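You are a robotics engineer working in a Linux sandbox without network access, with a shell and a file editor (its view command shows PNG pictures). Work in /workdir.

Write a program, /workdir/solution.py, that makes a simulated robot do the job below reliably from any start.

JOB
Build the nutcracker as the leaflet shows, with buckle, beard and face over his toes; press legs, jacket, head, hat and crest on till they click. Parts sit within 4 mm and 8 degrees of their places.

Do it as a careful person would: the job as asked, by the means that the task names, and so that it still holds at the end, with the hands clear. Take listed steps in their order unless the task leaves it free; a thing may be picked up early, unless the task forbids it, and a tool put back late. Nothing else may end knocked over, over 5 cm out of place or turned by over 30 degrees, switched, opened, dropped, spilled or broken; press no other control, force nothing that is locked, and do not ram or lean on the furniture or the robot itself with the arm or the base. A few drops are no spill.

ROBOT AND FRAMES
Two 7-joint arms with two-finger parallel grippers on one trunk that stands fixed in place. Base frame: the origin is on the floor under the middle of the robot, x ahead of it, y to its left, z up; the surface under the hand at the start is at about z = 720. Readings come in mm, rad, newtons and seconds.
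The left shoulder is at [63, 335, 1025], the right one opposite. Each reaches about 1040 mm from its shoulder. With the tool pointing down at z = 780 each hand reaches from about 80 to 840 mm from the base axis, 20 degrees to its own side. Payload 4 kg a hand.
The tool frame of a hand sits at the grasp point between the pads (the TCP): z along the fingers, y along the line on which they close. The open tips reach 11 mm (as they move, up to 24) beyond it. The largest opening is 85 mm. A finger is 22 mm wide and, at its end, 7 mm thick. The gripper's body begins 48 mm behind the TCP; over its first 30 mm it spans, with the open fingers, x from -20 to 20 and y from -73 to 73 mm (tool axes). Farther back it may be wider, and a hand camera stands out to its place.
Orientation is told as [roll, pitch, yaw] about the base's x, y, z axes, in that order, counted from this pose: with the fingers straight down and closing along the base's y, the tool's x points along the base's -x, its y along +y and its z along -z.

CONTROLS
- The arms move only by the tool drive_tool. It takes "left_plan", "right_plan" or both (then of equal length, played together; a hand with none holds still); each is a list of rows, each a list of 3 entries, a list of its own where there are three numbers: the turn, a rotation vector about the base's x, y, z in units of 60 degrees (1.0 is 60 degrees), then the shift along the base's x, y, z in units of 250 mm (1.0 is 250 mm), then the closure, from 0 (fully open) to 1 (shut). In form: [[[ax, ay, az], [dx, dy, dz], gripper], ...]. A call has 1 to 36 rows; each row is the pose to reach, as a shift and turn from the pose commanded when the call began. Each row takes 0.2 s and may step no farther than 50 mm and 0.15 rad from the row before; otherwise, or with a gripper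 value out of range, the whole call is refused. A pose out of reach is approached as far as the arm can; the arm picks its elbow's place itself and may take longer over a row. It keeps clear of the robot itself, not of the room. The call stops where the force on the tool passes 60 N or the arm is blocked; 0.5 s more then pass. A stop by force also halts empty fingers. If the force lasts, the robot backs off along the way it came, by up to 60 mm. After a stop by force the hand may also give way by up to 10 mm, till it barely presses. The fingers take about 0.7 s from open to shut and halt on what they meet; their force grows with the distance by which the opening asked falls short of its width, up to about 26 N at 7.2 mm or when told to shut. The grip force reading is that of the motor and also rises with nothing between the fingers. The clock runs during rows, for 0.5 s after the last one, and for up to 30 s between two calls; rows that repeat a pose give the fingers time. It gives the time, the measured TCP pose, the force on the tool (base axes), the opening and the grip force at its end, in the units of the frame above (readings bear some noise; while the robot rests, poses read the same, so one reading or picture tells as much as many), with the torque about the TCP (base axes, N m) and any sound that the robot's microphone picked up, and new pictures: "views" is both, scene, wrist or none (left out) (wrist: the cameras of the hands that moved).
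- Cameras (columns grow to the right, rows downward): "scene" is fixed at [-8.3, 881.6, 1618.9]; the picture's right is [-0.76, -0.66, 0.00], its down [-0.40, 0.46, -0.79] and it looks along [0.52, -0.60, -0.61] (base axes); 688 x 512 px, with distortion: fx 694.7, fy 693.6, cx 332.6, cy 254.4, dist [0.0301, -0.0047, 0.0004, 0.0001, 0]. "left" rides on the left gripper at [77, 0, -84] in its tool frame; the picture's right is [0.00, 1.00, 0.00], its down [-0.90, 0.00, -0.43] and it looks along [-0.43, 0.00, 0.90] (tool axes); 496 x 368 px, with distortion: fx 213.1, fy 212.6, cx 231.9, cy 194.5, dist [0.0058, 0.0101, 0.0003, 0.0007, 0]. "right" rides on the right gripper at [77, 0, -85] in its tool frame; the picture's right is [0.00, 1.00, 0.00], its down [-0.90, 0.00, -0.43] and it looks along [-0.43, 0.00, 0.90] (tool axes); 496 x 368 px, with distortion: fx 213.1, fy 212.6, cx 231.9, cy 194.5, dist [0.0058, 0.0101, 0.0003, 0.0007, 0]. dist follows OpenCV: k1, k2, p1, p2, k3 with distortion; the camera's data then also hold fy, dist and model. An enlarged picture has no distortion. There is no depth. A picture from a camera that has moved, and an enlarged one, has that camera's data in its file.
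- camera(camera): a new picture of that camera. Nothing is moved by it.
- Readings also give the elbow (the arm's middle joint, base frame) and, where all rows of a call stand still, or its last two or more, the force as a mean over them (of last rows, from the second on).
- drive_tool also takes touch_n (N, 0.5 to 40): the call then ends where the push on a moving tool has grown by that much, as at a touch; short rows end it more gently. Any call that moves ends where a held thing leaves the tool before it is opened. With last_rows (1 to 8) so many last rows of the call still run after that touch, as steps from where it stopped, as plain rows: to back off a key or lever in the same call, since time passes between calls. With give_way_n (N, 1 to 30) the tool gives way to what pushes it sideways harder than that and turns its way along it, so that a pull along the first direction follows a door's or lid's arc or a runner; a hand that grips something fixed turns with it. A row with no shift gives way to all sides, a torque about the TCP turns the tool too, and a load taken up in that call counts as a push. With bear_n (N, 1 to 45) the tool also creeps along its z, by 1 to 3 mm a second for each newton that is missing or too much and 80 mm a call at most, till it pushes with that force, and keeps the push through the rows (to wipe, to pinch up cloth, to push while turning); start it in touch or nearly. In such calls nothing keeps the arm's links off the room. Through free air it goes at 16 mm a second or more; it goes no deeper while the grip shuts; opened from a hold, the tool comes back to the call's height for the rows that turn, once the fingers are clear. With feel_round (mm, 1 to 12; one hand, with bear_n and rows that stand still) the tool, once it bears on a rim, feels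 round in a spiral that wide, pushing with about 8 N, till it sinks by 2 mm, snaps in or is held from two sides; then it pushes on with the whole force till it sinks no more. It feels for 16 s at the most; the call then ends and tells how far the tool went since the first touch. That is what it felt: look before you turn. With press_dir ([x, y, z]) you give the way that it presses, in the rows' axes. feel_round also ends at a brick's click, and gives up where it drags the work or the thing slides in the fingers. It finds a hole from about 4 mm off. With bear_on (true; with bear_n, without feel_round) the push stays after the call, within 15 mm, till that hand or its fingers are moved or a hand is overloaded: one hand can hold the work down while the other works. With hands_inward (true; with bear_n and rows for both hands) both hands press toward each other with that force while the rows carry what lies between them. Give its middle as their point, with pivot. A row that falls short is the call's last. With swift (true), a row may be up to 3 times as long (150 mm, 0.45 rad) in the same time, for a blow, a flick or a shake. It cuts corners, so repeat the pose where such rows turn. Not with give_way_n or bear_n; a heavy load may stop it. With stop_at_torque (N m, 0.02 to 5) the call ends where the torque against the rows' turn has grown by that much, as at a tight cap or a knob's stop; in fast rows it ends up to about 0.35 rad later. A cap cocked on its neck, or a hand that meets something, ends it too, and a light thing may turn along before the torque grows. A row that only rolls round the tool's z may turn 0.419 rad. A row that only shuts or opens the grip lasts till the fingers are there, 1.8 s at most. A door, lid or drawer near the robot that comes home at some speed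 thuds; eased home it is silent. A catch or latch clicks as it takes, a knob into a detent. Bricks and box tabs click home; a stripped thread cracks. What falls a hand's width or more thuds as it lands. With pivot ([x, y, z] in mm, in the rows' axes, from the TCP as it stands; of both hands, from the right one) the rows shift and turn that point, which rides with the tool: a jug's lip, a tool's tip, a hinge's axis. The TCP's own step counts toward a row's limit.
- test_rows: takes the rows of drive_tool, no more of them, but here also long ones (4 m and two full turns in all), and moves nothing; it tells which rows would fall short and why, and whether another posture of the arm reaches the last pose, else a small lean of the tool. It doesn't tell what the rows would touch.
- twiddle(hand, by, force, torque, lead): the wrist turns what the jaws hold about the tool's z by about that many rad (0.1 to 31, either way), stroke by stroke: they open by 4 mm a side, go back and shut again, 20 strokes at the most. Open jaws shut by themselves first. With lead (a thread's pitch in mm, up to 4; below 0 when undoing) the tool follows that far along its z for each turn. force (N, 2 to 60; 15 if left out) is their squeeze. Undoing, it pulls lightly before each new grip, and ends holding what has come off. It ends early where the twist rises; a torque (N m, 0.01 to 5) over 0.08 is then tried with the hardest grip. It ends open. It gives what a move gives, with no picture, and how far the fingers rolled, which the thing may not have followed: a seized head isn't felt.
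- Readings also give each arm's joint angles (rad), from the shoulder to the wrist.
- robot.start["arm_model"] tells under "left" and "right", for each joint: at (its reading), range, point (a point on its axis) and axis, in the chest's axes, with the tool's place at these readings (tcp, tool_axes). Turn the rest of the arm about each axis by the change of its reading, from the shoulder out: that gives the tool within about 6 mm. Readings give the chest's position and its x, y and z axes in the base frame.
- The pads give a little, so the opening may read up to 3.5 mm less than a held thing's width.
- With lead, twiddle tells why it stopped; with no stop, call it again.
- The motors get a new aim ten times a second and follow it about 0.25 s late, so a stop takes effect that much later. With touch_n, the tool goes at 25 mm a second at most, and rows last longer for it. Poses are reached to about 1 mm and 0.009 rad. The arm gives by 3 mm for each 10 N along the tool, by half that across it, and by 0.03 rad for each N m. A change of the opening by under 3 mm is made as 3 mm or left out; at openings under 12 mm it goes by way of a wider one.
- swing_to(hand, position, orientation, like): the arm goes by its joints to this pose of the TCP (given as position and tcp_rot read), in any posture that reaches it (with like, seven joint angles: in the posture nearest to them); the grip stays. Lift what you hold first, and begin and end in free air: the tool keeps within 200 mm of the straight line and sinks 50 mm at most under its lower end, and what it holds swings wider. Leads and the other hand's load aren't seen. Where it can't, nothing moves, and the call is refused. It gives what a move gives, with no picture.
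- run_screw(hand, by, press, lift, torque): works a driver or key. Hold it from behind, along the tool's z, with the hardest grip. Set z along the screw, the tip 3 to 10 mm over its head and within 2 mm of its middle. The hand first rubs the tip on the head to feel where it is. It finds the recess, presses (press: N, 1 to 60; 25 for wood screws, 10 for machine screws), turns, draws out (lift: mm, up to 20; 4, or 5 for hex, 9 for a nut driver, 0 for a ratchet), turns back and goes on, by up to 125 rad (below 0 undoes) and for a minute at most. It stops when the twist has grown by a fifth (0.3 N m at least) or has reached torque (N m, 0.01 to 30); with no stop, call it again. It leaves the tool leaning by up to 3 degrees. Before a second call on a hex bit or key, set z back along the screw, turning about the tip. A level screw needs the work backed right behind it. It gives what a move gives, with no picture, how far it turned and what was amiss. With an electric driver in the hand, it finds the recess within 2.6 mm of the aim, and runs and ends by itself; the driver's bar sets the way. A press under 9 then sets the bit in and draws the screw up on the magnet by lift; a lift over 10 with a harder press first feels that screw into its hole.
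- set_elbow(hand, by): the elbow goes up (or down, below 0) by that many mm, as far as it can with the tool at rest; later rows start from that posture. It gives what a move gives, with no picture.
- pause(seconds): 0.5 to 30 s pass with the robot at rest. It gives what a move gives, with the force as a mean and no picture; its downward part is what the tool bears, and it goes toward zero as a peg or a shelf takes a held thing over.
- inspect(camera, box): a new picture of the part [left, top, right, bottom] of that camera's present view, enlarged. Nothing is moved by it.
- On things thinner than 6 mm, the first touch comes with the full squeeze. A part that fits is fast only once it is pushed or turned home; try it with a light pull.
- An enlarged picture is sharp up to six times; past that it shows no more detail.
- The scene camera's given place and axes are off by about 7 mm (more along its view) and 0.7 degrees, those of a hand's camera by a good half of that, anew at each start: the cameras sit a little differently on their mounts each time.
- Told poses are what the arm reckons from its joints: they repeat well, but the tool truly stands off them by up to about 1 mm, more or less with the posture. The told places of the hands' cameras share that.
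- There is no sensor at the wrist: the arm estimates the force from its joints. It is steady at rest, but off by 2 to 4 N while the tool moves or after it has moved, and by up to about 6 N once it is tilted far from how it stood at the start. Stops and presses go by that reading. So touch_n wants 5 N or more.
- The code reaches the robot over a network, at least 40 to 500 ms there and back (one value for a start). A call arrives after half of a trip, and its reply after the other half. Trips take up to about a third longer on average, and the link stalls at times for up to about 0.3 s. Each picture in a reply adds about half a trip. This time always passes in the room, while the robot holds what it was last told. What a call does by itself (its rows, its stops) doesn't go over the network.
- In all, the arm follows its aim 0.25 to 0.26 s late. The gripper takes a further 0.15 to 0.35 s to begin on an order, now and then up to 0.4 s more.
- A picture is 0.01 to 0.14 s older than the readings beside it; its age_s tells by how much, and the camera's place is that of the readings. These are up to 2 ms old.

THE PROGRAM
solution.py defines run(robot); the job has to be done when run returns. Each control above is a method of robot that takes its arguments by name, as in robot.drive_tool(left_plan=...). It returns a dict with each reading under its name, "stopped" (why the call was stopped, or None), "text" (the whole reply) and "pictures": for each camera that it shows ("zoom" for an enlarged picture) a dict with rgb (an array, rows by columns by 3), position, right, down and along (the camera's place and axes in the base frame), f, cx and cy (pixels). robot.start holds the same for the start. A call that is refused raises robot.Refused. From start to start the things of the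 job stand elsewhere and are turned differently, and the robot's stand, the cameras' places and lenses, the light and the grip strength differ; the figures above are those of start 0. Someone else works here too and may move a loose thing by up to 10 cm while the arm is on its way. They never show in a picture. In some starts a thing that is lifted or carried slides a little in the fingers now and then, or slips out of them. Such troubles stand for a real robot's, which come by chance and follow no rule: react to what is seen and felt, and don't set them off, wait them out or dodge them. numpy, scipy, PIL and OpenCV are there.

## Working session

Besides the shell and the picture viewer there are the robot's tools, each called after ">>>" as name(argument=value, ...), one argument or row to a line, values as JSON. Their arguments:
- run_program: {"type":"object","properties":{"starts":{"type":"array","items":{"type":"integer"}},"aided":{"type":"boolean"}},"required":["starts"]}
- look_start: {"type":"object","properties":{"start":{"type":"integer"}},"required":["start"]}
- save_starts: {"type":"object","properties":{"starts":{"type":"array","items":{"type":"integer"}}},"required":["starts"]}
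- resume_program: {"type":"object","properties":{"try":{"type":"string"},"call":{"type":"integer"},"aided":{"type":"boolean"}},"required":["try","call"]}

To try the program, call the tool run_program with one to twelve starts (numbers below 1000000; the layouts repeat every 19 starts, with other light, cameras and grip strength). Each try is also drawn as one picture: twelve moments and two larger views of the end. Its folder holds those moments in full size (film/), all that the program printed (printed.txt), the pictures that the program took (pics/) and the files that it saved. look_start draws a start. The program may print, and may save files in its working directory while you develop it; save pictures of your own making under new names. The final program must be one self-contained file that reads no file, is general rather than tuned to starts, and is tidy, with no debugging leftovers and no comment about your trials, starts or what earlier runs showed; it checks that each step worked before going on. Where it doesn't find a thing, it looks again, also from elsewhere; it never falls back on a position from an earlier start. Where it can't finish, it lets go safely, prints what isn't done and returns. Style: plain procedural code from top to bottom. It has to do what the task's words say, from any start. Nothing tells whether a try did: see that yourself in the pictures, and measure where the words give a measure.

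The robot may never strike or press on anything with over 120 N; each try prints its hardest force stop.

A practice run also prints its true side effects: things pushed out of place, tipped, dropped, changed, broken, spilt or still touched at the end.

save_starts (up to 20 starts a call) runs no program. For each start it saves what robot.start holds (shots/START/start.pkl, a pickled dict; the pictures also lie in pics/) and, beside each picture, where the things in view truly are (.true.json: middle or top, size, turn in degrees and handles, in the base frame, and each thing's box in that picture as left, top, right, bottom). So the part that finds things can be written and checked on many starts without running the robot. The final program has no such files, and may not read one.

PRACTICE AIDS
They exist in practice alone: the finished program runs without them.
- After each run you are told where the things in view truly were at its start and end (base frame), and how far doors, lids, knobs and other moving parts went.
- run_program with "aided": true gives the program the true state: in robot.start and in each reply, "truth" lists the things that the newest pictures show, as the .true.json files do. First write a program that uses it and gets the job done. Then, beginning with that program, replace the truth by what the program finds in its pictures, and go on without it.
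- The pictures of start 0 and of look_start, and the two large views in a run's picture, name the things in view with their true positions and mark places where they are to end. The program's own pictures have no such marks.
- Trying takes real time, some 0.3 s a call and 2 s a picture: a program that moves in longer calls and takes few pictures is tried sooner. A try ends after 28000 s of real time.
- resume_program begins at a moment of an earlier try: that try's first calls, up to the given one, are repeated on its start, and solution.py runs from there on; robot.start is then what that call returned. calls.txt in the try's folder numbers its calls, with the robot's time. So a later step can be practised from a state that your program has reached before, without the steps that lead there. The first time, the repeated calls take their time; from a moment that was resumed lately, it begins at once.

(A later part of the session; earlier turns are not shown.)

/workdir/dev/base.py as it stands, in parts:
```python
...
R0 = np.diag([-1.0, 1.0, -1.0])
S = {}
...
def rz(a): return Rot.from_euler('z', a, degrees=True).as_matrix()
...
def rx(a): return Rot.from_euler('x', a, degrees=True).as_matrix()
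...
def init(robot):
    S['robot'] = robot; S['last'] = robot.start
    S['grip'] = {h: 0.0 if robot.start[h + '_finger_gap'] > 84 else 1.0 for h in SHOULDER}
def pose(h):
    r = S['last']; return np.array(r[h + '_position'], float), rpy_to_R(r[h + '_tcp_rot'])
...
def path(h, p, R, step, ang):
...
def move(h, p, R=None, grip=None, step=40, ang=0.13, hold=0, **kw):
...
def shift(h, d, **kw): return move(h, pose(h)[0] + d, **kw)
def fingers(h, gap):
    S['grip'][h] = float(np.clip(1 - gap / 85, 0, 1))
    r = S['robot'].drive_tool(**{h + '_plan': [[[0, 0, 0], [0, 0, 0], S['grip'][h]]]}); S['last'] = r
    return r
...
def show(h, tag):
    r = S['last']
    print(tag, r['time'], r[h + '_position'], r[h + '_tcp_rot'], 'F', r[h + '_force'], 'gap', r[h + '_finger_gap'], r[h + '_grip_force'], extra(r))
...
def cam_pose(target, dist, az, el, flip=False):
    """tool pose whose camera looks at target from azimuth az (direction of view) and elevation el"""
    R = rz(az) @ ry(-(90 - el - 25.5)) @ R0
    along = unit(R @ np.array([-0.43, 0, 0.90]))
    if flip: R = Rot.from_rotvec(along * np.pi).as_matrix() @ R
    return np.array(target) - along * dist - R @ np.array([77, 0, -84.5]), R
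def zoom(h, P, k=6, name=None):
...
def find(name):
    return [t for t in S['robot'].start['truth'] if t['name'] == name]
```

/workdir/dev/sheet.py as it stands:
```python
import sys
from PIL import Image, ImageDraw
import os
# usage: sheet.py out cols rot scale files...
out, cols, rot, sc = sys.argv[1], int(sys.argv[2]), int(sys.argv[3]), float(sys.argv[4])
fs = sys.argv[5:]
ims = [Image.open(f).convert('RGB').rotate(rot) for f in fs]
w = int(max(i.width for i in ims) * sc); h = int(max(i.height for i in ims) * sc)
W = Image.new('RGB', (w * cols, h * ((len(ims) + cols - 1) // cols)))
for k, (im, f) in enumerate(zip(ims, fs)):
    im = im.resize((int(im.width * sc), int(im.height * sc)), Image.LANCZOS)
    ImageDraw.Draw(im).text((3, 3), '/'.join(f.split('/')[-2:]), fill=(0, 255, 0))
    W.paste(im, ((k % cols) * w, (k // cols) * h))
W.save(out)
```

```bash
cd /workdir; cat >> dev/base.py <<'EOF'
def go(h, p, R=None, **kw): return move(h, p, R, swift=True, step=90, ang=0.3, hold=1, **kw)
def settle(h, p, R):
    for _ in range(3):
        if np.linalg.norm(pose(h)[0] - p) < 0.55: break
        move(h, p, R)
def probe(h, dz, n, tag, **kw):
    for i in range(n):
        r = shift(h, [0, 0, -dz], step=1.0, hold=1, **kw); show(h, tag)
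        if r['stopped'] or r[h + '_force'][2] > 36: break
def tilt(az, t): return Rot.from_rotvec(rz(az) @ [0, -np.radians(t), 0]).as_matrix()
EOF
cat dev/base.py > solution.py; cat >> solution.py <<'EOF'
def carry(h, pick, Rp, place, Rq, gap, lift=120, top=None, above=16):
    pick = np.array(pick, float); place = np.array(place, float)
    top = top or max(pick[2], place[2]) + lift
    go(h, [pick[0], pick[1], max(pick[2] + 80, pose(h)[0][2] - 100)], Rp); fingers(h, gap)
    move(h, pick + [0, 0, 30], Rp); move(h, pick, Rp, step=15); settle(h, pick, Rp); fingers(h, 0); show(h, 'grip')
    move(h, [pick[0], pick[1], top], Rp, step=30)
    go(h, [place[0], place[1], top], Rq); move(h, place + [0, 0, above], Rq); settle(h, place + [0, 0, above], Rq); show(h, 'hover')
def run(robot):
    init(robot)
    go('right', [450, -400, 1000], rz(-20) @ R0)
    t = find('nutcracker plinth')[0]; Y = t['yaw']; C = np.array(t['centre'][:2] + [0.])
    legs = find('booted leg')
    h = 'left'
    carry(h, legs[0]['centre'][:2] + [808], rz(-100) @ R0, C + rz(Y) @ [14.5, 0, 811], rz(Y - 90) @ R0, 45, lift=60)
    probe(h, 2.5, 14, 'leg')
    zoom(h, pose(h)[0], 2, 'leg1'); fingers(h, 45); shift(h, [0, 0, 70]); zoom(h, C + [0, 0, 800], 2, 'leg1b')
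    carry(h, legs[1]['centre'][:2] + [805], tilt(-100, 25) @ rz(-100) @ R0, C + rz(Y) @ [-14.5, 0, 808], tilt(Y - 90 - 180, -25) @ rz(Y - 90) @ R0, 45, lift=90)
    r = move(h, C + rz(Y) @ [-14.5, 0, 808 - 15], step=1.0, touch_n=30); show(h, 'leg2'); print(r['text'])
    zoom(h, pose(h)[0], 2, 'leg2'); fingers(h, 45); shift(h, [0, 0, 70]); r = robot.camera(camera='scene'); print(r['truth'])
EOF
sed -i 's/rz(Y - 90) @ R0, 45/rz(Y - 180) @ R0, 45/; s/tilt(Y - 90 - 180, -25) @ rz(Y - 90)/tilt(Y - 180, 25) @ rz(Y - 180)/; s/tilt(Y - 90 - 180, -25) @ rz(Y - 180)/tilt(Y - 180, 25) @ rz(Y - 180)/' solution.py; tail -8 solution.py
```

```text
    legs = find('booted leg')
    h = 'left'
    carry(h, legs[0]['centre'][:2] + [808], rz(-100) @ R0, C + rz(Y) @ [14.5, 0, 811], rz(Y - 180) @ R0, 45, lift=60)
    probe(h, 2.5, 14, 'leg')
    zoom(h, pose(h)[0], 2, 'leg1'); fingers(h, 45); shift(h, [0, 0, 70]); zoom(h, C + [0, 0, 800], 2, 'leg1b')
    carry(h, legs[1]['centre'][:2] + [805], tilt(-100, 25) @ rz(-100) @ R0, C + rz(Y) @ [-14.5, 0, 808], tilt(Y - 180, 25) @ rz(Y - 180) @ R0, 45, lift=90)
    r = move(h, C + rz(Y) @ [-14.5, 0, 808 - 15], step=1.0, touch_n=30); show(h, 'leg2'); print(r['text'])
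    zoom(h, pose(h)[0], 2, 'leg2'); fingers(h, 45); shift(h, [0, 0, 70]); r = robot.camera(camera='scene'); print(r['truth'])
```

>>> run_program(
  starts=[2],
  aided=true,
)

```text
start 2: the program ran to its end; ended at 71 s after 44 calls; force stops 0; side effects: none; picture: runs/007_start2/film.png
truly, at the start (base frame, mm): nutcracker plinth middle [649.0, -31.0, 738.0], turned 141.0 degrees; coat skirt middle [670.0, -231.0, 746.0], turned 24.0 degrees; buckled belt middle [681.0, 320.0, 746.0], turned -70.0 degrees; sleeved arm middle [774.0, 272.0, 795.0], turned -70.0 degrees; sleeved arm middle [752.0, 331.0, 795.0], turned 110.0 degrees; parade staff middle [628.0, 295.0, 810.0], turned -70.0 degrees; booted leg middle [634.0, 191.0, 780.0], turned -70.0 degrees; booted leg middle [690.0, 211.0, 780.0], turned -70.0 degrees; braided jacket middle [791.0, -387.0, 747.0], turned 75.0 degrees; painted head middle [603.0, -345.0, 746.0], turned -59.0 degrees; tall hat middle [687.0, -443.0, 744.0], turned 168.0 degrees; hat crest middle [605.0, -466.0, 729.0], turned -8.0 degrees; nutcracker parts board middle [693.0, 276.0, 775.0], turned -70.0 degrees; nutcracker leaflet middle [850.0, -78.0, 853.0], turned -91.0 degrees
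truly, at the end (base frame, mm): nutcracker plinth middle [649.0, -31.0, 738.0], turned 141.0 degrees; coat skirt middle [670.0, -231.0, 746.0], turned 24.0 degrees; buckled belt middle [681.0, 320.0, 746.0], turned -70.0 degrees; sleeved arm middle [774.0, 272.0, 795.0], turned -70.0 degrees; sleeved arm middle [752.0, 331.0, 795.0], turned 110.0 degrees; parade staff middle [627.0, 295.0, 810.0], turned -70.0 degrees; booted leg middle [638.0, -22.0, 784.0], turned -8.0 degrees; booted leg middle [660.0, -40.0, 784.0], turned -6.0 degrees; braided jacket middle [791.0, -387.0, 747.0], turned 75.0 degrees; painted head middle [603.0, -345.0, 746.0], turned -59.0 degrees; tall hat middle [687.0, -443.0, 744.0], turned 168.0 degrees; hat crest middle [605.0, -466.0, 729.0], turned -8.0 degrees; nutcracker leaflet middle [850.0, -78.0, 853.0], turned -91.0 degrees; nutcracker parts board middle [693.0, 276.0, 775.0], turned -70.0 degrees
.0]
right_position: [449.4, -399.5, 999.8]
right_tcp_rot: [-0.001, -0.002, -0.345]
right_force: [-0.9, 0.1, -0.9]
right_moment: [-0.05, -0.06, -0.06]
right_finger_gap: 85.3
right_grip_force: 0.0
right_joint angles: [-0.805, 0.374, -0.859, 1.695, 0.302, 1.21, 2.669]
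right_elbow: [157.9, -443.1, 1418.0]
left joints allow a turn about the tool's z of: [6.283, -0.873]
chest position: [-0.7, 0.0, 1024.9]
chest axes: [[1.0, 0.0, 0.0006], [0.0, 1.0, -0.0001], [-0.0006, 0.0001, 1.0]]
heard: snap
[{'name': 'nutcracker plinth', 'centre': [649.0, -31.0, 738.0], 'size': [130.0, 94.0, 37.0], 'yaw': 141.0, 'tilt': 0, 'foot_top_z': [720.0, 757.0]}, {'name': 'coat skirt', 'centre': [670.0, -231.0, 746.0], 'size': [57.0, 57.0, 51.0], 'yaw': 24.0, 'tilt': 0, 'foot_top_z': [720.0, 771.0]}, {'name': 'buckled belt', 'centre': [681.0, 320.0, 746.0], 'size': [52.0, 55.0, 11.0], 'yaw': -70.0, 'tilt': 0, 'foot_top_z': [741.0, 752.0]}, {'name': 'sleeved arm', 'centre': [774.0, 272.0, 795.0], 'size': [38.0, 22.0, 83.0], 'yaw': -70.0, 'tilt': 3, 'foot_top_z': [753.0, 838.0]}, {'name': 'sleeved arm', 'centre': [752.0, 331.0, 795.0], 'size': [38.0, 22.0, 83.0], 'yaw': 110.0, 'tilt': 3, 'foot_top_z': [753.0, 838.0]}, {'name': 'parade staff', 'centre': [627.0, 295.0, 810.0], 'size': [18.0, 18.0, 171.0], 'yaw': -70.0, 'tilt': 0, 'foot_top_z': [725.0, 896.0]}, {'name': 'booted leg', 'centre': [638.0, -22.0, 784.0], 'size': [26.0, 26.0, 79.0], 'yaw': -8.0, 'tilt': 0, 'foot_top_z': [744.0, 823.0]}, {'name': 'booted leg', 'centre': [660.0, -40.0, 784.0], 'size': [26.0, 26.0, 79.0], 'yaw': -6.0, 'tilt': 0, 'foot_top_z': [744.0, 823.0]}, {'name': 'braided jacket', 'centre': [791.0, -387.0, 747.0], 'size': [56.0, 75.0, 77.0], 'yaw': 75.0, 'tilt': 86, 'foot_top_z': [714.0, 780.0]}, {'name': 'painted head', 'centre': [603.0, -345.0, 746.0], 'size': [48.0, 55.0, 53.0], 'yaw': -59.0, 'tilt': 0, 'foot_top_z': [720.0, 773.0]}, {'name': 'tall hat', 'centre': [687.0, -443.0, 744.0], 'size': [56.0, 56.0, 49.0], 'yaw': 168.0, 'tilt': 0, 'foot_top_z': [720.0, 769.0]}, {'name': 'hat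 crest', 'centre': [605.0, -466.0, 729.0], 'size': [19.0, 19.0, 28.0], 'yaw': -8.0, 'tilt': 88, 'foot_top_z': [719.0, 739.0]}, {'name': 'nutcracker leaflet', 'centre': [850.0, -78.0, 853.0], 'size': [420.0, 193.0, 265.0], 'yaw': -91.0, 'tilt': 0, 'foot_top_z': [720.0, 985.0]}, {'name': 'nutcracker parts board', 'centre': [693.0, 276.0, 775.0], 'size': [170.0, 230.0, 110.0], 'yaw': -70.0, 'tilt': 0, 'foot_top_z': [720.0, 830.0]}]
```

```bash
cd /workdir; grep -e ^leg -e ^grip -e ^hover -e stopped runs/007_start2/printed.txt | cut -c1-260; tail -3 runs/007_start2/calls.txt
```

```text
grip 12.2 [634.4, 191.2, 808.1] [-0.002, 0.0, -1.751] F [-0.5, -0.4, 1.0] gap 23.9 27.6 []
hover 17.1 [637.6, -22.1, 827.2] [0.005, -0.005, -0.682] F [-0.3, -0.2, 0.9] gap 23.9 27.9 []
leg 18.6 [637.7, -21.8, 824.4] [0.005, -0.004, -0.682] F [-1.0, -1.2, 0.9] gap 23.9 27.7 []
leg 20.1 [637.8, -21.8, 822.7] [0.005, -0.004, -0.682] F [-1.4, -1.7, 2.5] gap 23.9 27.8 []
leg 21.6 [637.8, -21.8, 822.6] [0.005, -0.004, -0.682] F [-2.0, -1.3, 6.2] gap 23.9 27.4 []
leg 23.1 [637.8, -21.8, 822.6] [0.005, -0.004, -0.682] F [-2.6, -1.0, 9.0] gap 23.9 28.0 []
leg 24.6 [637.1, -21.7, 814.2] [0.005, -0.004, -0.682] F [-0.3, -0.4, 1.4] gap 23.9 27.9 []
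leg 26.2 [637.3, -21.7, 812.2] [0.005, -0.004, -0.682] F [-0.8, 0.0, 1.0] gap 23.9 27.5 []
leg 27.7 [637.2, -21.7, 811.7] [0.005, -0.004, -0.682] F [-2.3, 0.8, 3.7] gap 23.9 27.6 []
leg 29.2 [637.3, -21.8, 811.7] [0.005, -0.004, -0.682] F [-3.2, 1.4, 6.5] gap 23.9 27.8 []
leg 30.7 [637.4, -21.9, 811.5] [0.005, -0.005, -0.682] F [-4.1, 1.8, 10.5] gap 23.9 27.5 []
leg 32.2 [638.2, -22.6, 811.3] [0.005, -0.008, -0.684] F [-3.5, 1.2, 13.2] gap 23.9 27.5 []
leg 33.7 [638.8, -23.0, 811.0] [0.005, -0.01, -0.684] F [-3.2, 1.0, 15.3] gap 23.9 27.1 []
leg 35.2 [638.3, -23.0, 810.1] [0.003, -0.014, -0.684] F [-6.8, 2.8, 18.8] gap 23.9 28.1 ['heard: snap']
leg 36.8 [638.3, -23.0, 810.1] [0.003, -0.014, -0.684] F [-8.1, 3.5, 22.8] gap 23.9 28.3 []
leg 38.3 [638.4, -23.0, 809.3] [0.003, -0.016, -0.684] F [-9.8, 4.0, 24.5] gap 23.9 27.5 []
grip 52.5 [690.0, 211.0, 804.5] [0.002, -0.44, -1.744] F [0.6, -1.1, 1.7] gap 25.6 28.0 []
hover 58.0 [660.4, -40.3, 824.5] [0.002, -0.434, -0.677] F [1.0, 0.2, 0.6] gap 25.6 28.2 []
leg2 65.8 [660.0, -40.2, 807.2] [-0.002, -0.442, -0.677] F [-8.0, 2.5, 19.4] gap 25.6 28.6 ['heard: snap']
42 68.3 s drive_tool
43 70.1 s drive_tool
44 70.3 s camera
```

```bash
cd /workdir; cat >> dev/base.py <<'EOF'
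def carry(h, pick, Rp, place, Rq, gap, lift=120, top=None, above=16):
    pick = np.array(pick, float); place = np.array(place, float)
    top = top or max(pick[2], place[2]) + lift
    go(h, [pick[0], pick[1], max(pick[2] + 80, pose(h)[0][2] - 100)], Rp); fingers(h, gap)
    move(h, pick + [0, 0, 30], Rp); move(h, pick, Rp, step=15); settle(h, pick, Rp); fingers(h, 0); show(h, 'grip')
    move(h, [pick[0], pick[1], top], Rp, step=30)
    if place[2] == 0: return
    go(h, [place[0], place[1], top], Rq); move(h, place + [0, 0, above], Rq); settle(h, place + [0, 0, above], Rq); show(h, 'hover')
def bear(h, n, rows=8, **kw):
    r = S['robot'].drive_tool(**{h + '_plan': [[[0, 0, 0], [0, 0, 0], S['grip'][h]]] * rows}, bear_n=n, press_dir=[0, 0, -1], **kw); S['last'] = r
    show(h, f'bear{n}')
EOF
cat dev/base.py > solution.py; cat >> solution.py <<'EOF'
def run(robot):
    init(robot); S['grip']['left'] = 1 - 45 / 85; S['grip']['right'] = 0
    import os
    print('can read', os.path.exists('/workdir/dev/geo.py'), os.getcwd())
    go('left', [500, 330, 1000], rz(-20) @ R0)
    Y = 141; C = np.array([649, -31, 0.])
    h = 'right'
    carry(h, [670, -231, 775], rz(24 - 90) @ R0, C + [0, 0, 775 + 92], rz(Y - 180 - 90) @ R0, 45, lift=40, above=14)
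    shift(h, [0, 0, -8], step=2, touch_n=8); show(h, 'skirt'); bear(h, 12); bear(h, 25)
    zoom(h, pose(h)[0], 2, 'skirt'); fingers(h, 45); shift(h, [0, 0, 70])
    go(h, *cam_pose([791, -387, 747], 220, -40, 65)); fingers(h, 85); zoom(h, [791, -387, 747], 3.5, 'jacket')
    go(h, *cam_pose([605, -466, 729], 220, -40, 65)); zoom(h, [605, -466, 729], 5, 'crest')
    h = 'left'
    carry(h, np.array([681, 320, 764]) + rz(-70) @ [0, 1.5, 0], rz(-70 - 90) @ R0, C + [0, 0, 764 + 99], rz(Y - 90) @ R0, 66, top=940, above=26)
    shift(h, [0, 0, -20], step=2, touch_n=8); show(h, 'belt'); bear(h, 12); bear(h, 25)
    zoom(h, pose(h)[0], 2, 'belt'); fingers(h, 66); shift(h, [0, 0, 70])
    go(h, [700, 250, 940], rz(-70) @ R0)
    P = np.array([774, 272, 840]) + rz(-70) @ [8, 0, 0]
    fingers(h, 45); move(h, P + [0, 0, 30], rz(-70) @ R0); zoom(h, P, 3, 'arm_pre'); move(h, P, rz(-70) @ R0, step=15); settle(h, P, rz(-70) @ R0); fingers(h, 0); show(h, 'arm')
    shift(h, [0, 0, 20], step=5); zoom(h, pose(h)[0], 2, 'arm_own'); move(h, P + [-60, 0, 120])
    D = np.array([520, 60, 1000.])
    go('right', [450, -300, 1000], rz(-30) @ R0)
    go(h, D + [0, 0, 30], rz(0) @ R0); go('right', *cam_pose(D, 200, 90, 5))
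    zoom('right', D, 3.2, 'arm_side0')
    go(h, D + [0, 0, 30], rz(180) @ R0); zoom('right', D, 3.2, 'arm_side1')
    go(h, D + [0, 0, 30], rz(90) @ R0); zoom('right', D, 3.2, 'arm_side2')
    go(h, D + [0, 0, 30], rx(-35) @ rz(90) @ R0); zoom('right', D + [0, -10, 10], 4.2, 'arm_side3')
    r = robot.camera(camera='scene')
EOF
```

```text
(no output)
```

>>> resume_program(
  try="007_start2",
  call=44,
  aided=true,
)

```text
start 2: the program ran to its end; ended at 172 s after 61 calls; force stops 0; side effects: nc arm0 is still touched; picture: runs/008_start2/film.png
truly, at the start (base frame, mm): nutcracker plinth middle [649.0, -31.0, 738.0], turned 141.0 degrees; coat skirt middle [670.0, -231.0, 746.0], turned 24.0 degrees; buckled belt middle [681.0, 320.0, 746.0], turned -70.0 degrees; sleeved arm middle [774.0, 272.0, 795.0], turned -70.0 degrees; sleeved arm middle [752.0, 331.0, 795.0], turned 110.0 degrees; parade staff middle [628.0, 295.0, 810.0], turned -70.0 degrees; booted leg middle [634.0, 191.0, 780.0], turned -70.0 degrees; booted leg middle [690.0, 211.0, 780.0], turned -70.0 degrees; braided jacket middle [791.0, -387.0, 747.0], turned 75.0 degrees; painted head middle [603.0, -345.0, 746.0], turned -59.0 degrees; tall hat middle [687.0, -443.0, 744.0], turned 168.0 degrees; hat crest middle [605.0, -466.0, 729.0], turned -8.0 degrees; nutcracker parts board middle [693.0, 276.0, 775.0], turned -70.0 degrees; nutcracker leaflet middle [850.0, -78.0, 853.0], turned -91.0 degrees
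truly, at the end (base frame, mm): nutcracker plinth middle [649.0, -31.0, 738.0], turned 141.0 degrees; coat skirt middle [667.0, -232.0, 746.0], turned 24.0 degrees; buckled belt middle [652.0, -30.0, 829.0], turned 141.0 degrees; sleeved arm middle [520.0, 28.0, 996.0], turned 90.0 degrees; sleeved arm middle [752.0, 332.0, 795.0], turned 110.0 degrees; parade staff middle [628.0, 295.0, 810.0], turned -70.0 degrees; booted leg middle [638.0, -22.0, 784.0], turned -8.0 degrees; booted leg middle [660.0, -40.0, 784.0], turned -6.0 degrees; braided jacket middle [791.0, -387.0, 747.0], turned 75.0 degrees; painted head middle [603.0, -345.0, 746.0], turned -59.0 degrees; hat crest middle [605.0, -466.0, 729.0], turned -8.0 degrees; nutcracker leaflet middle [850.0, -78.0, 853.0], turned -91.0 degrees; nutcracker parts board middle [693.0, 277.0, 775.0], turned -70.0 degrees
can read True /workdir/runs/008_start2
grip 80.5 [669.8, -230.7, 775.5] [-0.002, 0.004, -1.153] F [0.3, -1.5, -0.5] gap 18.1 28.2 []
stopped: stopped in row 5 (right hand): the held thing left the tool; the commanded pose is now the measured one
hover 88.3 [649.5, -30.2, 880.9] [-0.002, -0.004, -2.255] F [0.5, -1.0, -0.4] gap 0.0 22.3 []
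skirt 89.8 [649.0, -30.5, 872.4] [-0.003, -0.004, -2.255] F [0.4, -0.4, -0.2] gap 0.0 22.4 []
bear12 92.1 [650.0, -30.5, 839.3] [0.0, 0.002, -2.255] F [-0.3, -1.9, 8.3] gap 0.0 22.5 []
bear25 94.4 [650.2, -30.2, 838.2] [0.004, 0.005, -2.255] F [-5.9, -4.6, 24.7] gap 0.0 22.2 []
grip 116.6 [682.6, 320.4, 764.0] [0.0, 0.002, -2.792] F [1.1, -1.2, 0.7] gap 52.5 28.1 []
hover 125.1 [648.9, -31.1, 889.3] [0.003, 0.0, 0.896] F [-0.9, 0.4, 0.5] gap 52.5 27.7 []
belt 127.8 [648.6, -31.2, 868.6] [0.003, 0.0, 0.897] F [-1.8, -2.0, 2.7] gap 52.5 28.1 []
bear12 130.1 [649.2, -31.8, 846.8] [0.003, 0.0, 0.897] F [0.1, 0.3, 0.2] gap 52.5 28.3 []
bear25 132.4 [650.0, -32.1, 838.7] [-0.005, -0.002, 0.899] F [-4.7, 3.1, 22.1] gap 52.5 27.6 []
arm 148.7 [776.3, 263.9, 840.8] [0.003, -0.002, -1.22] F [1.0, -1.9, 0.9] gap 22.1 27.7 []
```

```bash
cd /workdir/runs/008_start2; sed -n 44,58p calls.txt; ls film; python3 ../../dev/sheet.py /tmp/a.png 4 180 1 arm_{pre,own,side0,side1,side2,side3}.png jacket.png crest.png
```

```text
44 70.3 s camera
45 72.5 s drive_tool
46 74.6 s drive_tool
47 75.9 s drive_tool
48 77.2 s drive_tool
49 78.5 s drive_tool
50 80.5 s drive_tool
51 82.3 s drive_tool
52 84.5 s drive_tool
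53 85.3 s drive_tool
54 86.3 s drive_tool
55 87.2 s drive_tool
56 88.3 s drive_tool
57 89.8 s drive_tool
58 92.1 s drive_tool
00_0s.png
01_12s.png
02_31s.png
03_42s.png
04_63s.png
05_70s.png
06_88s.png
07_102s.png
08_123s.png
09_140s.png
10_167s.png
11_172s.png
```

View /tmp/a.png

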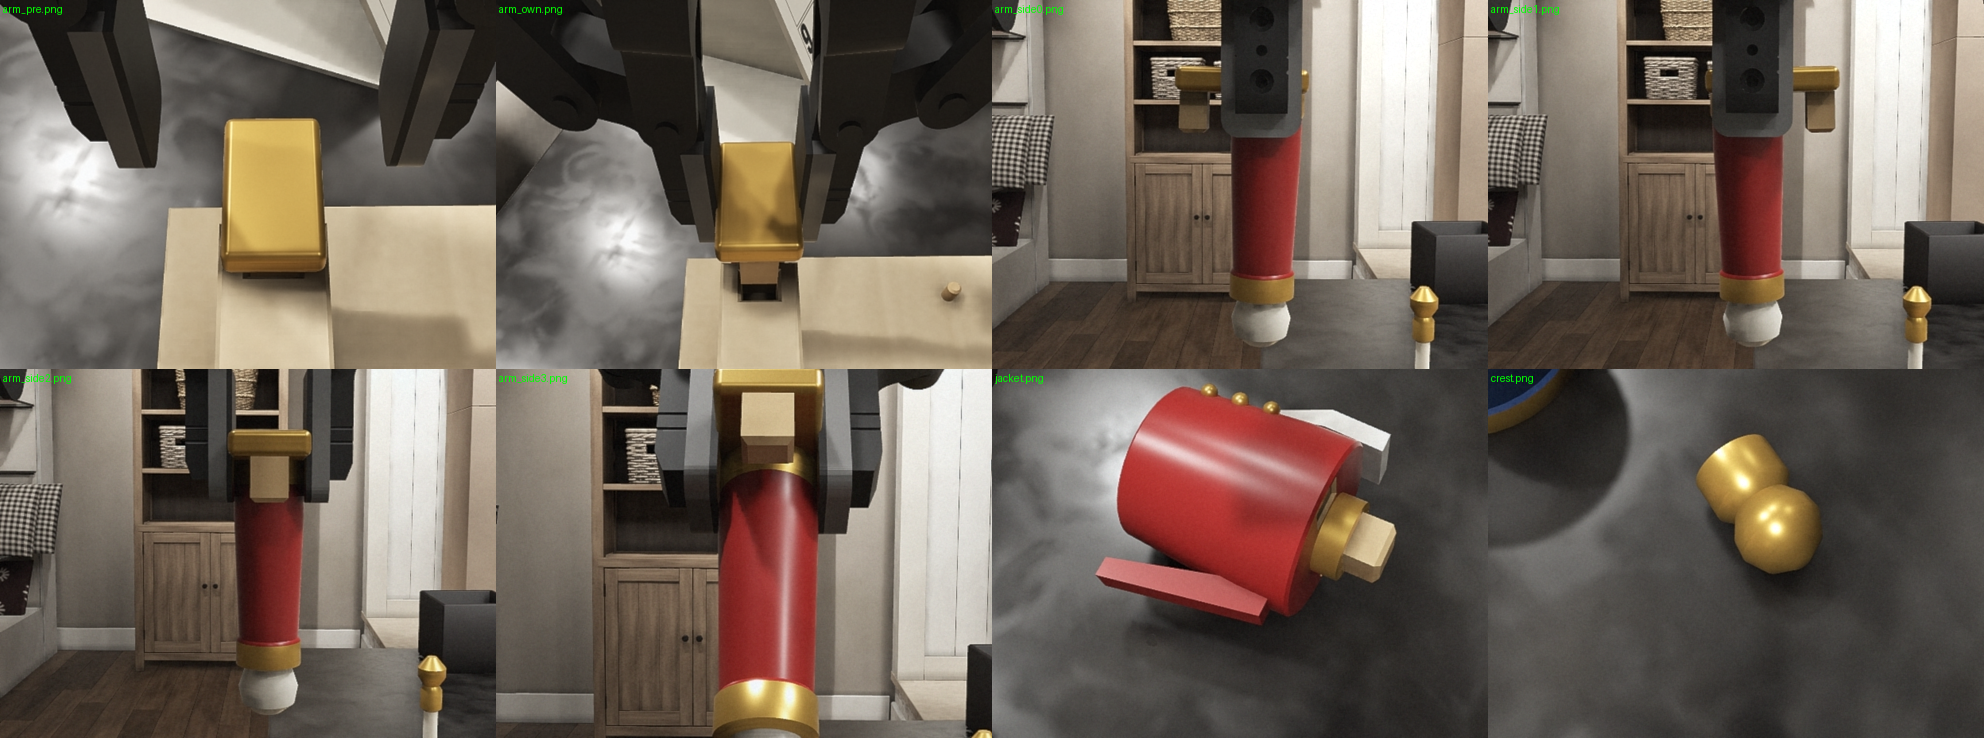

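View /workdir/runs/008_start2/film.png

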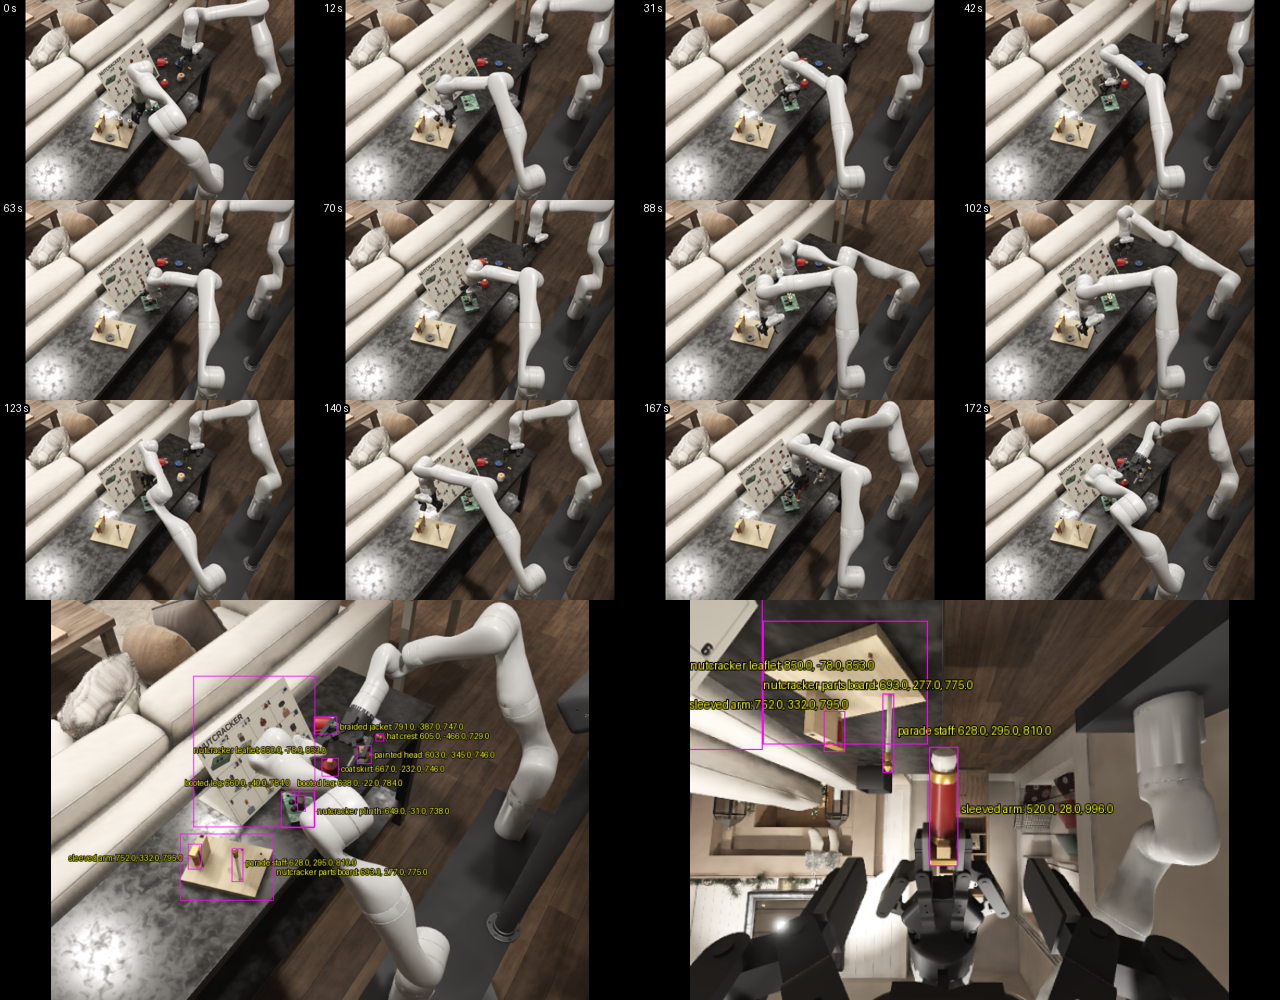

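```bash
cd /workdir; ls; ls dev runs; wc -l dev/*.py solution.py; cat dev/base.py
```

```text
dev
layouts.txt
pics
runs
shots
solution.py
start0
dev:
base.py
dims.py
fit1.py
fit2.pkl
fit2.py
geo.py
sheet.py
t.py

runs:
002_start0
003_start0
004_start3
005_start3
006_start0
007_start2
008_start2
  102 dev/base.py
  108 dev/dims.py
   12 dev/fit1.py
   39 dev/fit2.py
  107 dev/geo.py
   14 dev/sheet.py
   21 dev/t.py
  130 solution.py
  533 total
import numpy as np, cv2, pickle
from scipy.spatial.transform import Rotation as Rot
R0 = np.diag([-1.0, 1.0, -1.0])
S = {}
SHOULDER = {'left': np.array([61, 333, 1025.]), 'right': np.array([61, -333, 1025.])}
def unit(v): return v / np.linalg.norm(v)
def rpy_to_R(rpy): return Rot.from_euler('xyz', rpy).as_matrix() @ R0
def R_to_rpy(R): return Rot.from_matrix(R @ R0.T).as_euler('xyz')
def rz(a): return Rot.from_euler('z', a, degrees=True).as_matrix()
def ry(a): return Rot.from_euler('y', a, degrees=True).as_matrix()
def rx(a): return Rot.from_euler('x', a, degrees=True).as_matrix()
def wrap(a): return (a + np.pi) % (2 * np.pi) - np.pi
def init(robot):
    S['robot'] = robot; S['last'] = robot.start
    S['grip'] = {h: 0.0 if robot.start[h + '_finger_gap'] > 84 else 1.0 for h in SHOULDER}
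def pose(h):
    r = S['last']; return np.array(r[h + '_position'], float), rpy_to_R(r[h + '_tcp_rot'])
def posture(h, p, R):
    w = p - 309.5 * R[:, 2]; d = w - SHOULDER[h]; L = np.linalg.norm(d); d = d / L
    a = min((420.8 ** 2 - 314.4 ** 2 + L * L) / (2 * L), 420)
    e = SHOULDER[h] + a * d + np.sqrt(420.8 ** 2 - a * a) * unit(np.array([0, 0, 1.]) - d[2] * d)
    f = unit(w - e); ax = np.cross(f, R[:, 2])
    return L, np.arccos(f @ R[:, 2]), wrap(np.arctan2(-np.cross(ax, R[:, 1]) @ R[:, 2], ax @ R[:, 1]) + np.pi)
def path(h, p, R, step, ang):
    p0, Ra = pose(h); p = np.array(p, float)
    c = np.cross(Ra[:, 2], R[:, 2]); s = np.linalg.norm(c)
    sw = c / s * np.arctan2(s, Ra[:, 2] @ R[:, 2]) if s > 1e-9 else c
    tw = Rot.from_matrix((Rot.from_rotvec(sw).as_matrix() @ Ra).T @ R).as_rotvec()[2]
    u = S['last'][h + '_joint angles'][6] * (1 if h == 'right' else -1)
    best = None
    for t in (tw, tw - 2 * np.pi, tw + 2 * np.pi):
        n = int(max(1, np.ceil(np.linalg.norm(p - p0) / step), np.ceil(np.hypot(np.linalg.norm(sw), t) / ang)))
        P = [(p0 + (p - p0) * k / n, Rot.from_rotvec(sw * k / n).as_matrix() @ Ra @ Rot.from_rotvec([0, 0, t * k / n]).as_matrix()) for k in range(n + 1)]
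        us = np.unwrap([u] + [posture(h, *q)[2] for q in P])
        cost = max(abs(us[-1]) - 3.3, 0) * 100 + abs(t)
        if best is None or cost < best[0]: best = cost, P
    return best[1]
def move(h, p, R=None, grip=None, step=40, ang=0.13, hold=0, **kw):
    if R is None: R = pose(h)[1]
    if grip is not None: S['grip'][h] = grip
    P = path(h, p, R, step, ang)
    P += [P[-1]] * hold
    while len(P) > 1:
        pa, Ra = P[0]; part = P[1:23]; P = P[len(part):]
        rows = [[list(Rot.from_matrix(Rk @ Ra.T).as_rotvec() / np.radians(60)), list((pk - pa) / 250), S['grip'][h]] for pk, Rk in part]
        r = S['robot'].drive_tool(**{h + '_plan': rows}, **kw); S['last'] = r
        if r['stopped']: print('stopped:', r['stopped']); break
    return r
def shift(h, d, **kw): return move(h, pose(h)[0] + d, **kw)
def fingers(h, gap):
    S['grip'][h] = float(np.clip(1 - gap / 85, 0, 1))
    r = S['robot'].drive_tool(**{h + '_plan': [[[0, 0, 0], [0, 0, 0], S['grip'][h]]]}); S['last'] = r
    return r
def extra(r):
    return [l for l in r['text'].split('\n') if not l.startswith(('left_', 'right_', 'chest', 'time', 'left joints', 'right joints'))]
def show(h, tag):
    r = S['last']
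    print(tag, r['time'], r[h + '_position'], r[h + '_tcp_rot'], 'F', r[h + '_force'], 'gap', r[h + '_finger_gap'], r[h + '_grip_force'], extra(r))
def project(c, P):
    d = np.asarray(P, float) - c['position']
    z = d @ c['along']
    return np.stack([c['cx'] + c['f'] * (d @ c['right']) / z, c['cy'] + c.get('fy', c['f']) * (d @ c['down']) / z], -1)
def cam_pose(target, dist, az, el, flip=False):
    """tool pose whose camera looks at target from azimuth az (direction of view) and elevation el"""
    R = rz(az) @ ry(-(90 - el - 25.5)) @ R0
    along = unit(R @ np.array([-0.43, 0, 0.90]))
    if flip: R = Rot.from_rotvec(along * np.pi).as_matrix() @ R
    return np.array(target) - along * dist - R @ np.array([77, 0, -84.5]), R
def zoom(h, P, k=6, name=None):
    p, R = pose(h); c0 = S['robot'].start['pictures'].get(h) or dict(f=213, cx=240, cy=190)
    c = dict(position=p + R @ np.array([77, 0, -84.5]), right=R @ np.array([0, 1., 0]), down=R @ np.array([-0.902, 0, -0.431]), along=R @ np.array([-0.431, 0, 0.902]),
             f=c0['f'], cx=c0['cx'], cy=c0['cy'])
    u, v = project(c, P); w, hh = 496 / k / 2, 368 / k / 2
    u = np.clip(u, w, 496 - w); v = np.clip(v, hh, 368 - hh)
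    r = S['robot'].inspect(camera=h, box=[int(u - w), int(v - hh), int(u + w), int(v + hh)])
    z = r['pictures']['zoom']
    if name:
        cv2.imwrite(name + '.png', z['rgb'][..., ::-1]); pickle.dump((z, r.get('truth'), {k: v for k, v in S['last'].items() if k not in ('pictures', 'truth')}), open(name + '.pkl', 'wb'))
    return z
def find(name):
    return [t for t in S['robot'].start['truth'] if t['name'] == name]
def go(h, p, R=None, **kw): return move(h, p, R, swift=True, step=90, ang=0.3, hold=1, **kw)
def settle(h, p, R):
    for _ in range(3):
        if np.linalg.norm(pose(h)[0] - p) < 0.55: break
        move(h, p, R)
def probe(h, dz, n, tag, **kw):
    for i in range(n):
        r = shift(h, [0, 0, -dz], step=1.0, hold=1, **kw); show(h, tag)
        if r['stopped'] or r[h + '_force'][2] > 36: break
def tilt(az, t): return Rot.from_rotvec(rz(az) @ [0, -np.radians(t), 0]).as_matrix()
def carry(h, pick, Rp, place, Rq, gap, lift=120, top=None, above=16):
    pick = np.array(pick, float); place = np.array(place, float)
    top = top or max(pick[2], place[2]) + lift
    go(h, [pick[0], pick[1], max(pick[2] + 80, pose(h)[0][2] - 100)], Rp); fingers(h, gap)
    move(h, pick + [0, 0, 30], Rp); move(h, pick, Rp, step=15); settle(h, pick, Rp); fingers(h, 0); show(h, 'grip')
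    move(h, [pick[0], pick[1], top], Rp, step=30)
    if place[2] == 0: return
    go(h, [place[0], place[1], top], Rq); move(h, place + [0, 0, above], Rq); settle(h, place + [0, 0, above], Rq); show(h, 'hover')
def bear(h, n, rows=8, **kw):
    r = S['robot'].drive_tool(**{h + '_plan': [[[0, 0, 0], [0, 0, 0], S['grip'][h]]] * rows}, bear_n=n, press_dir=[0, 0, -1], **kw); S['last'] = r
    show(h, f'bear{n}')
```

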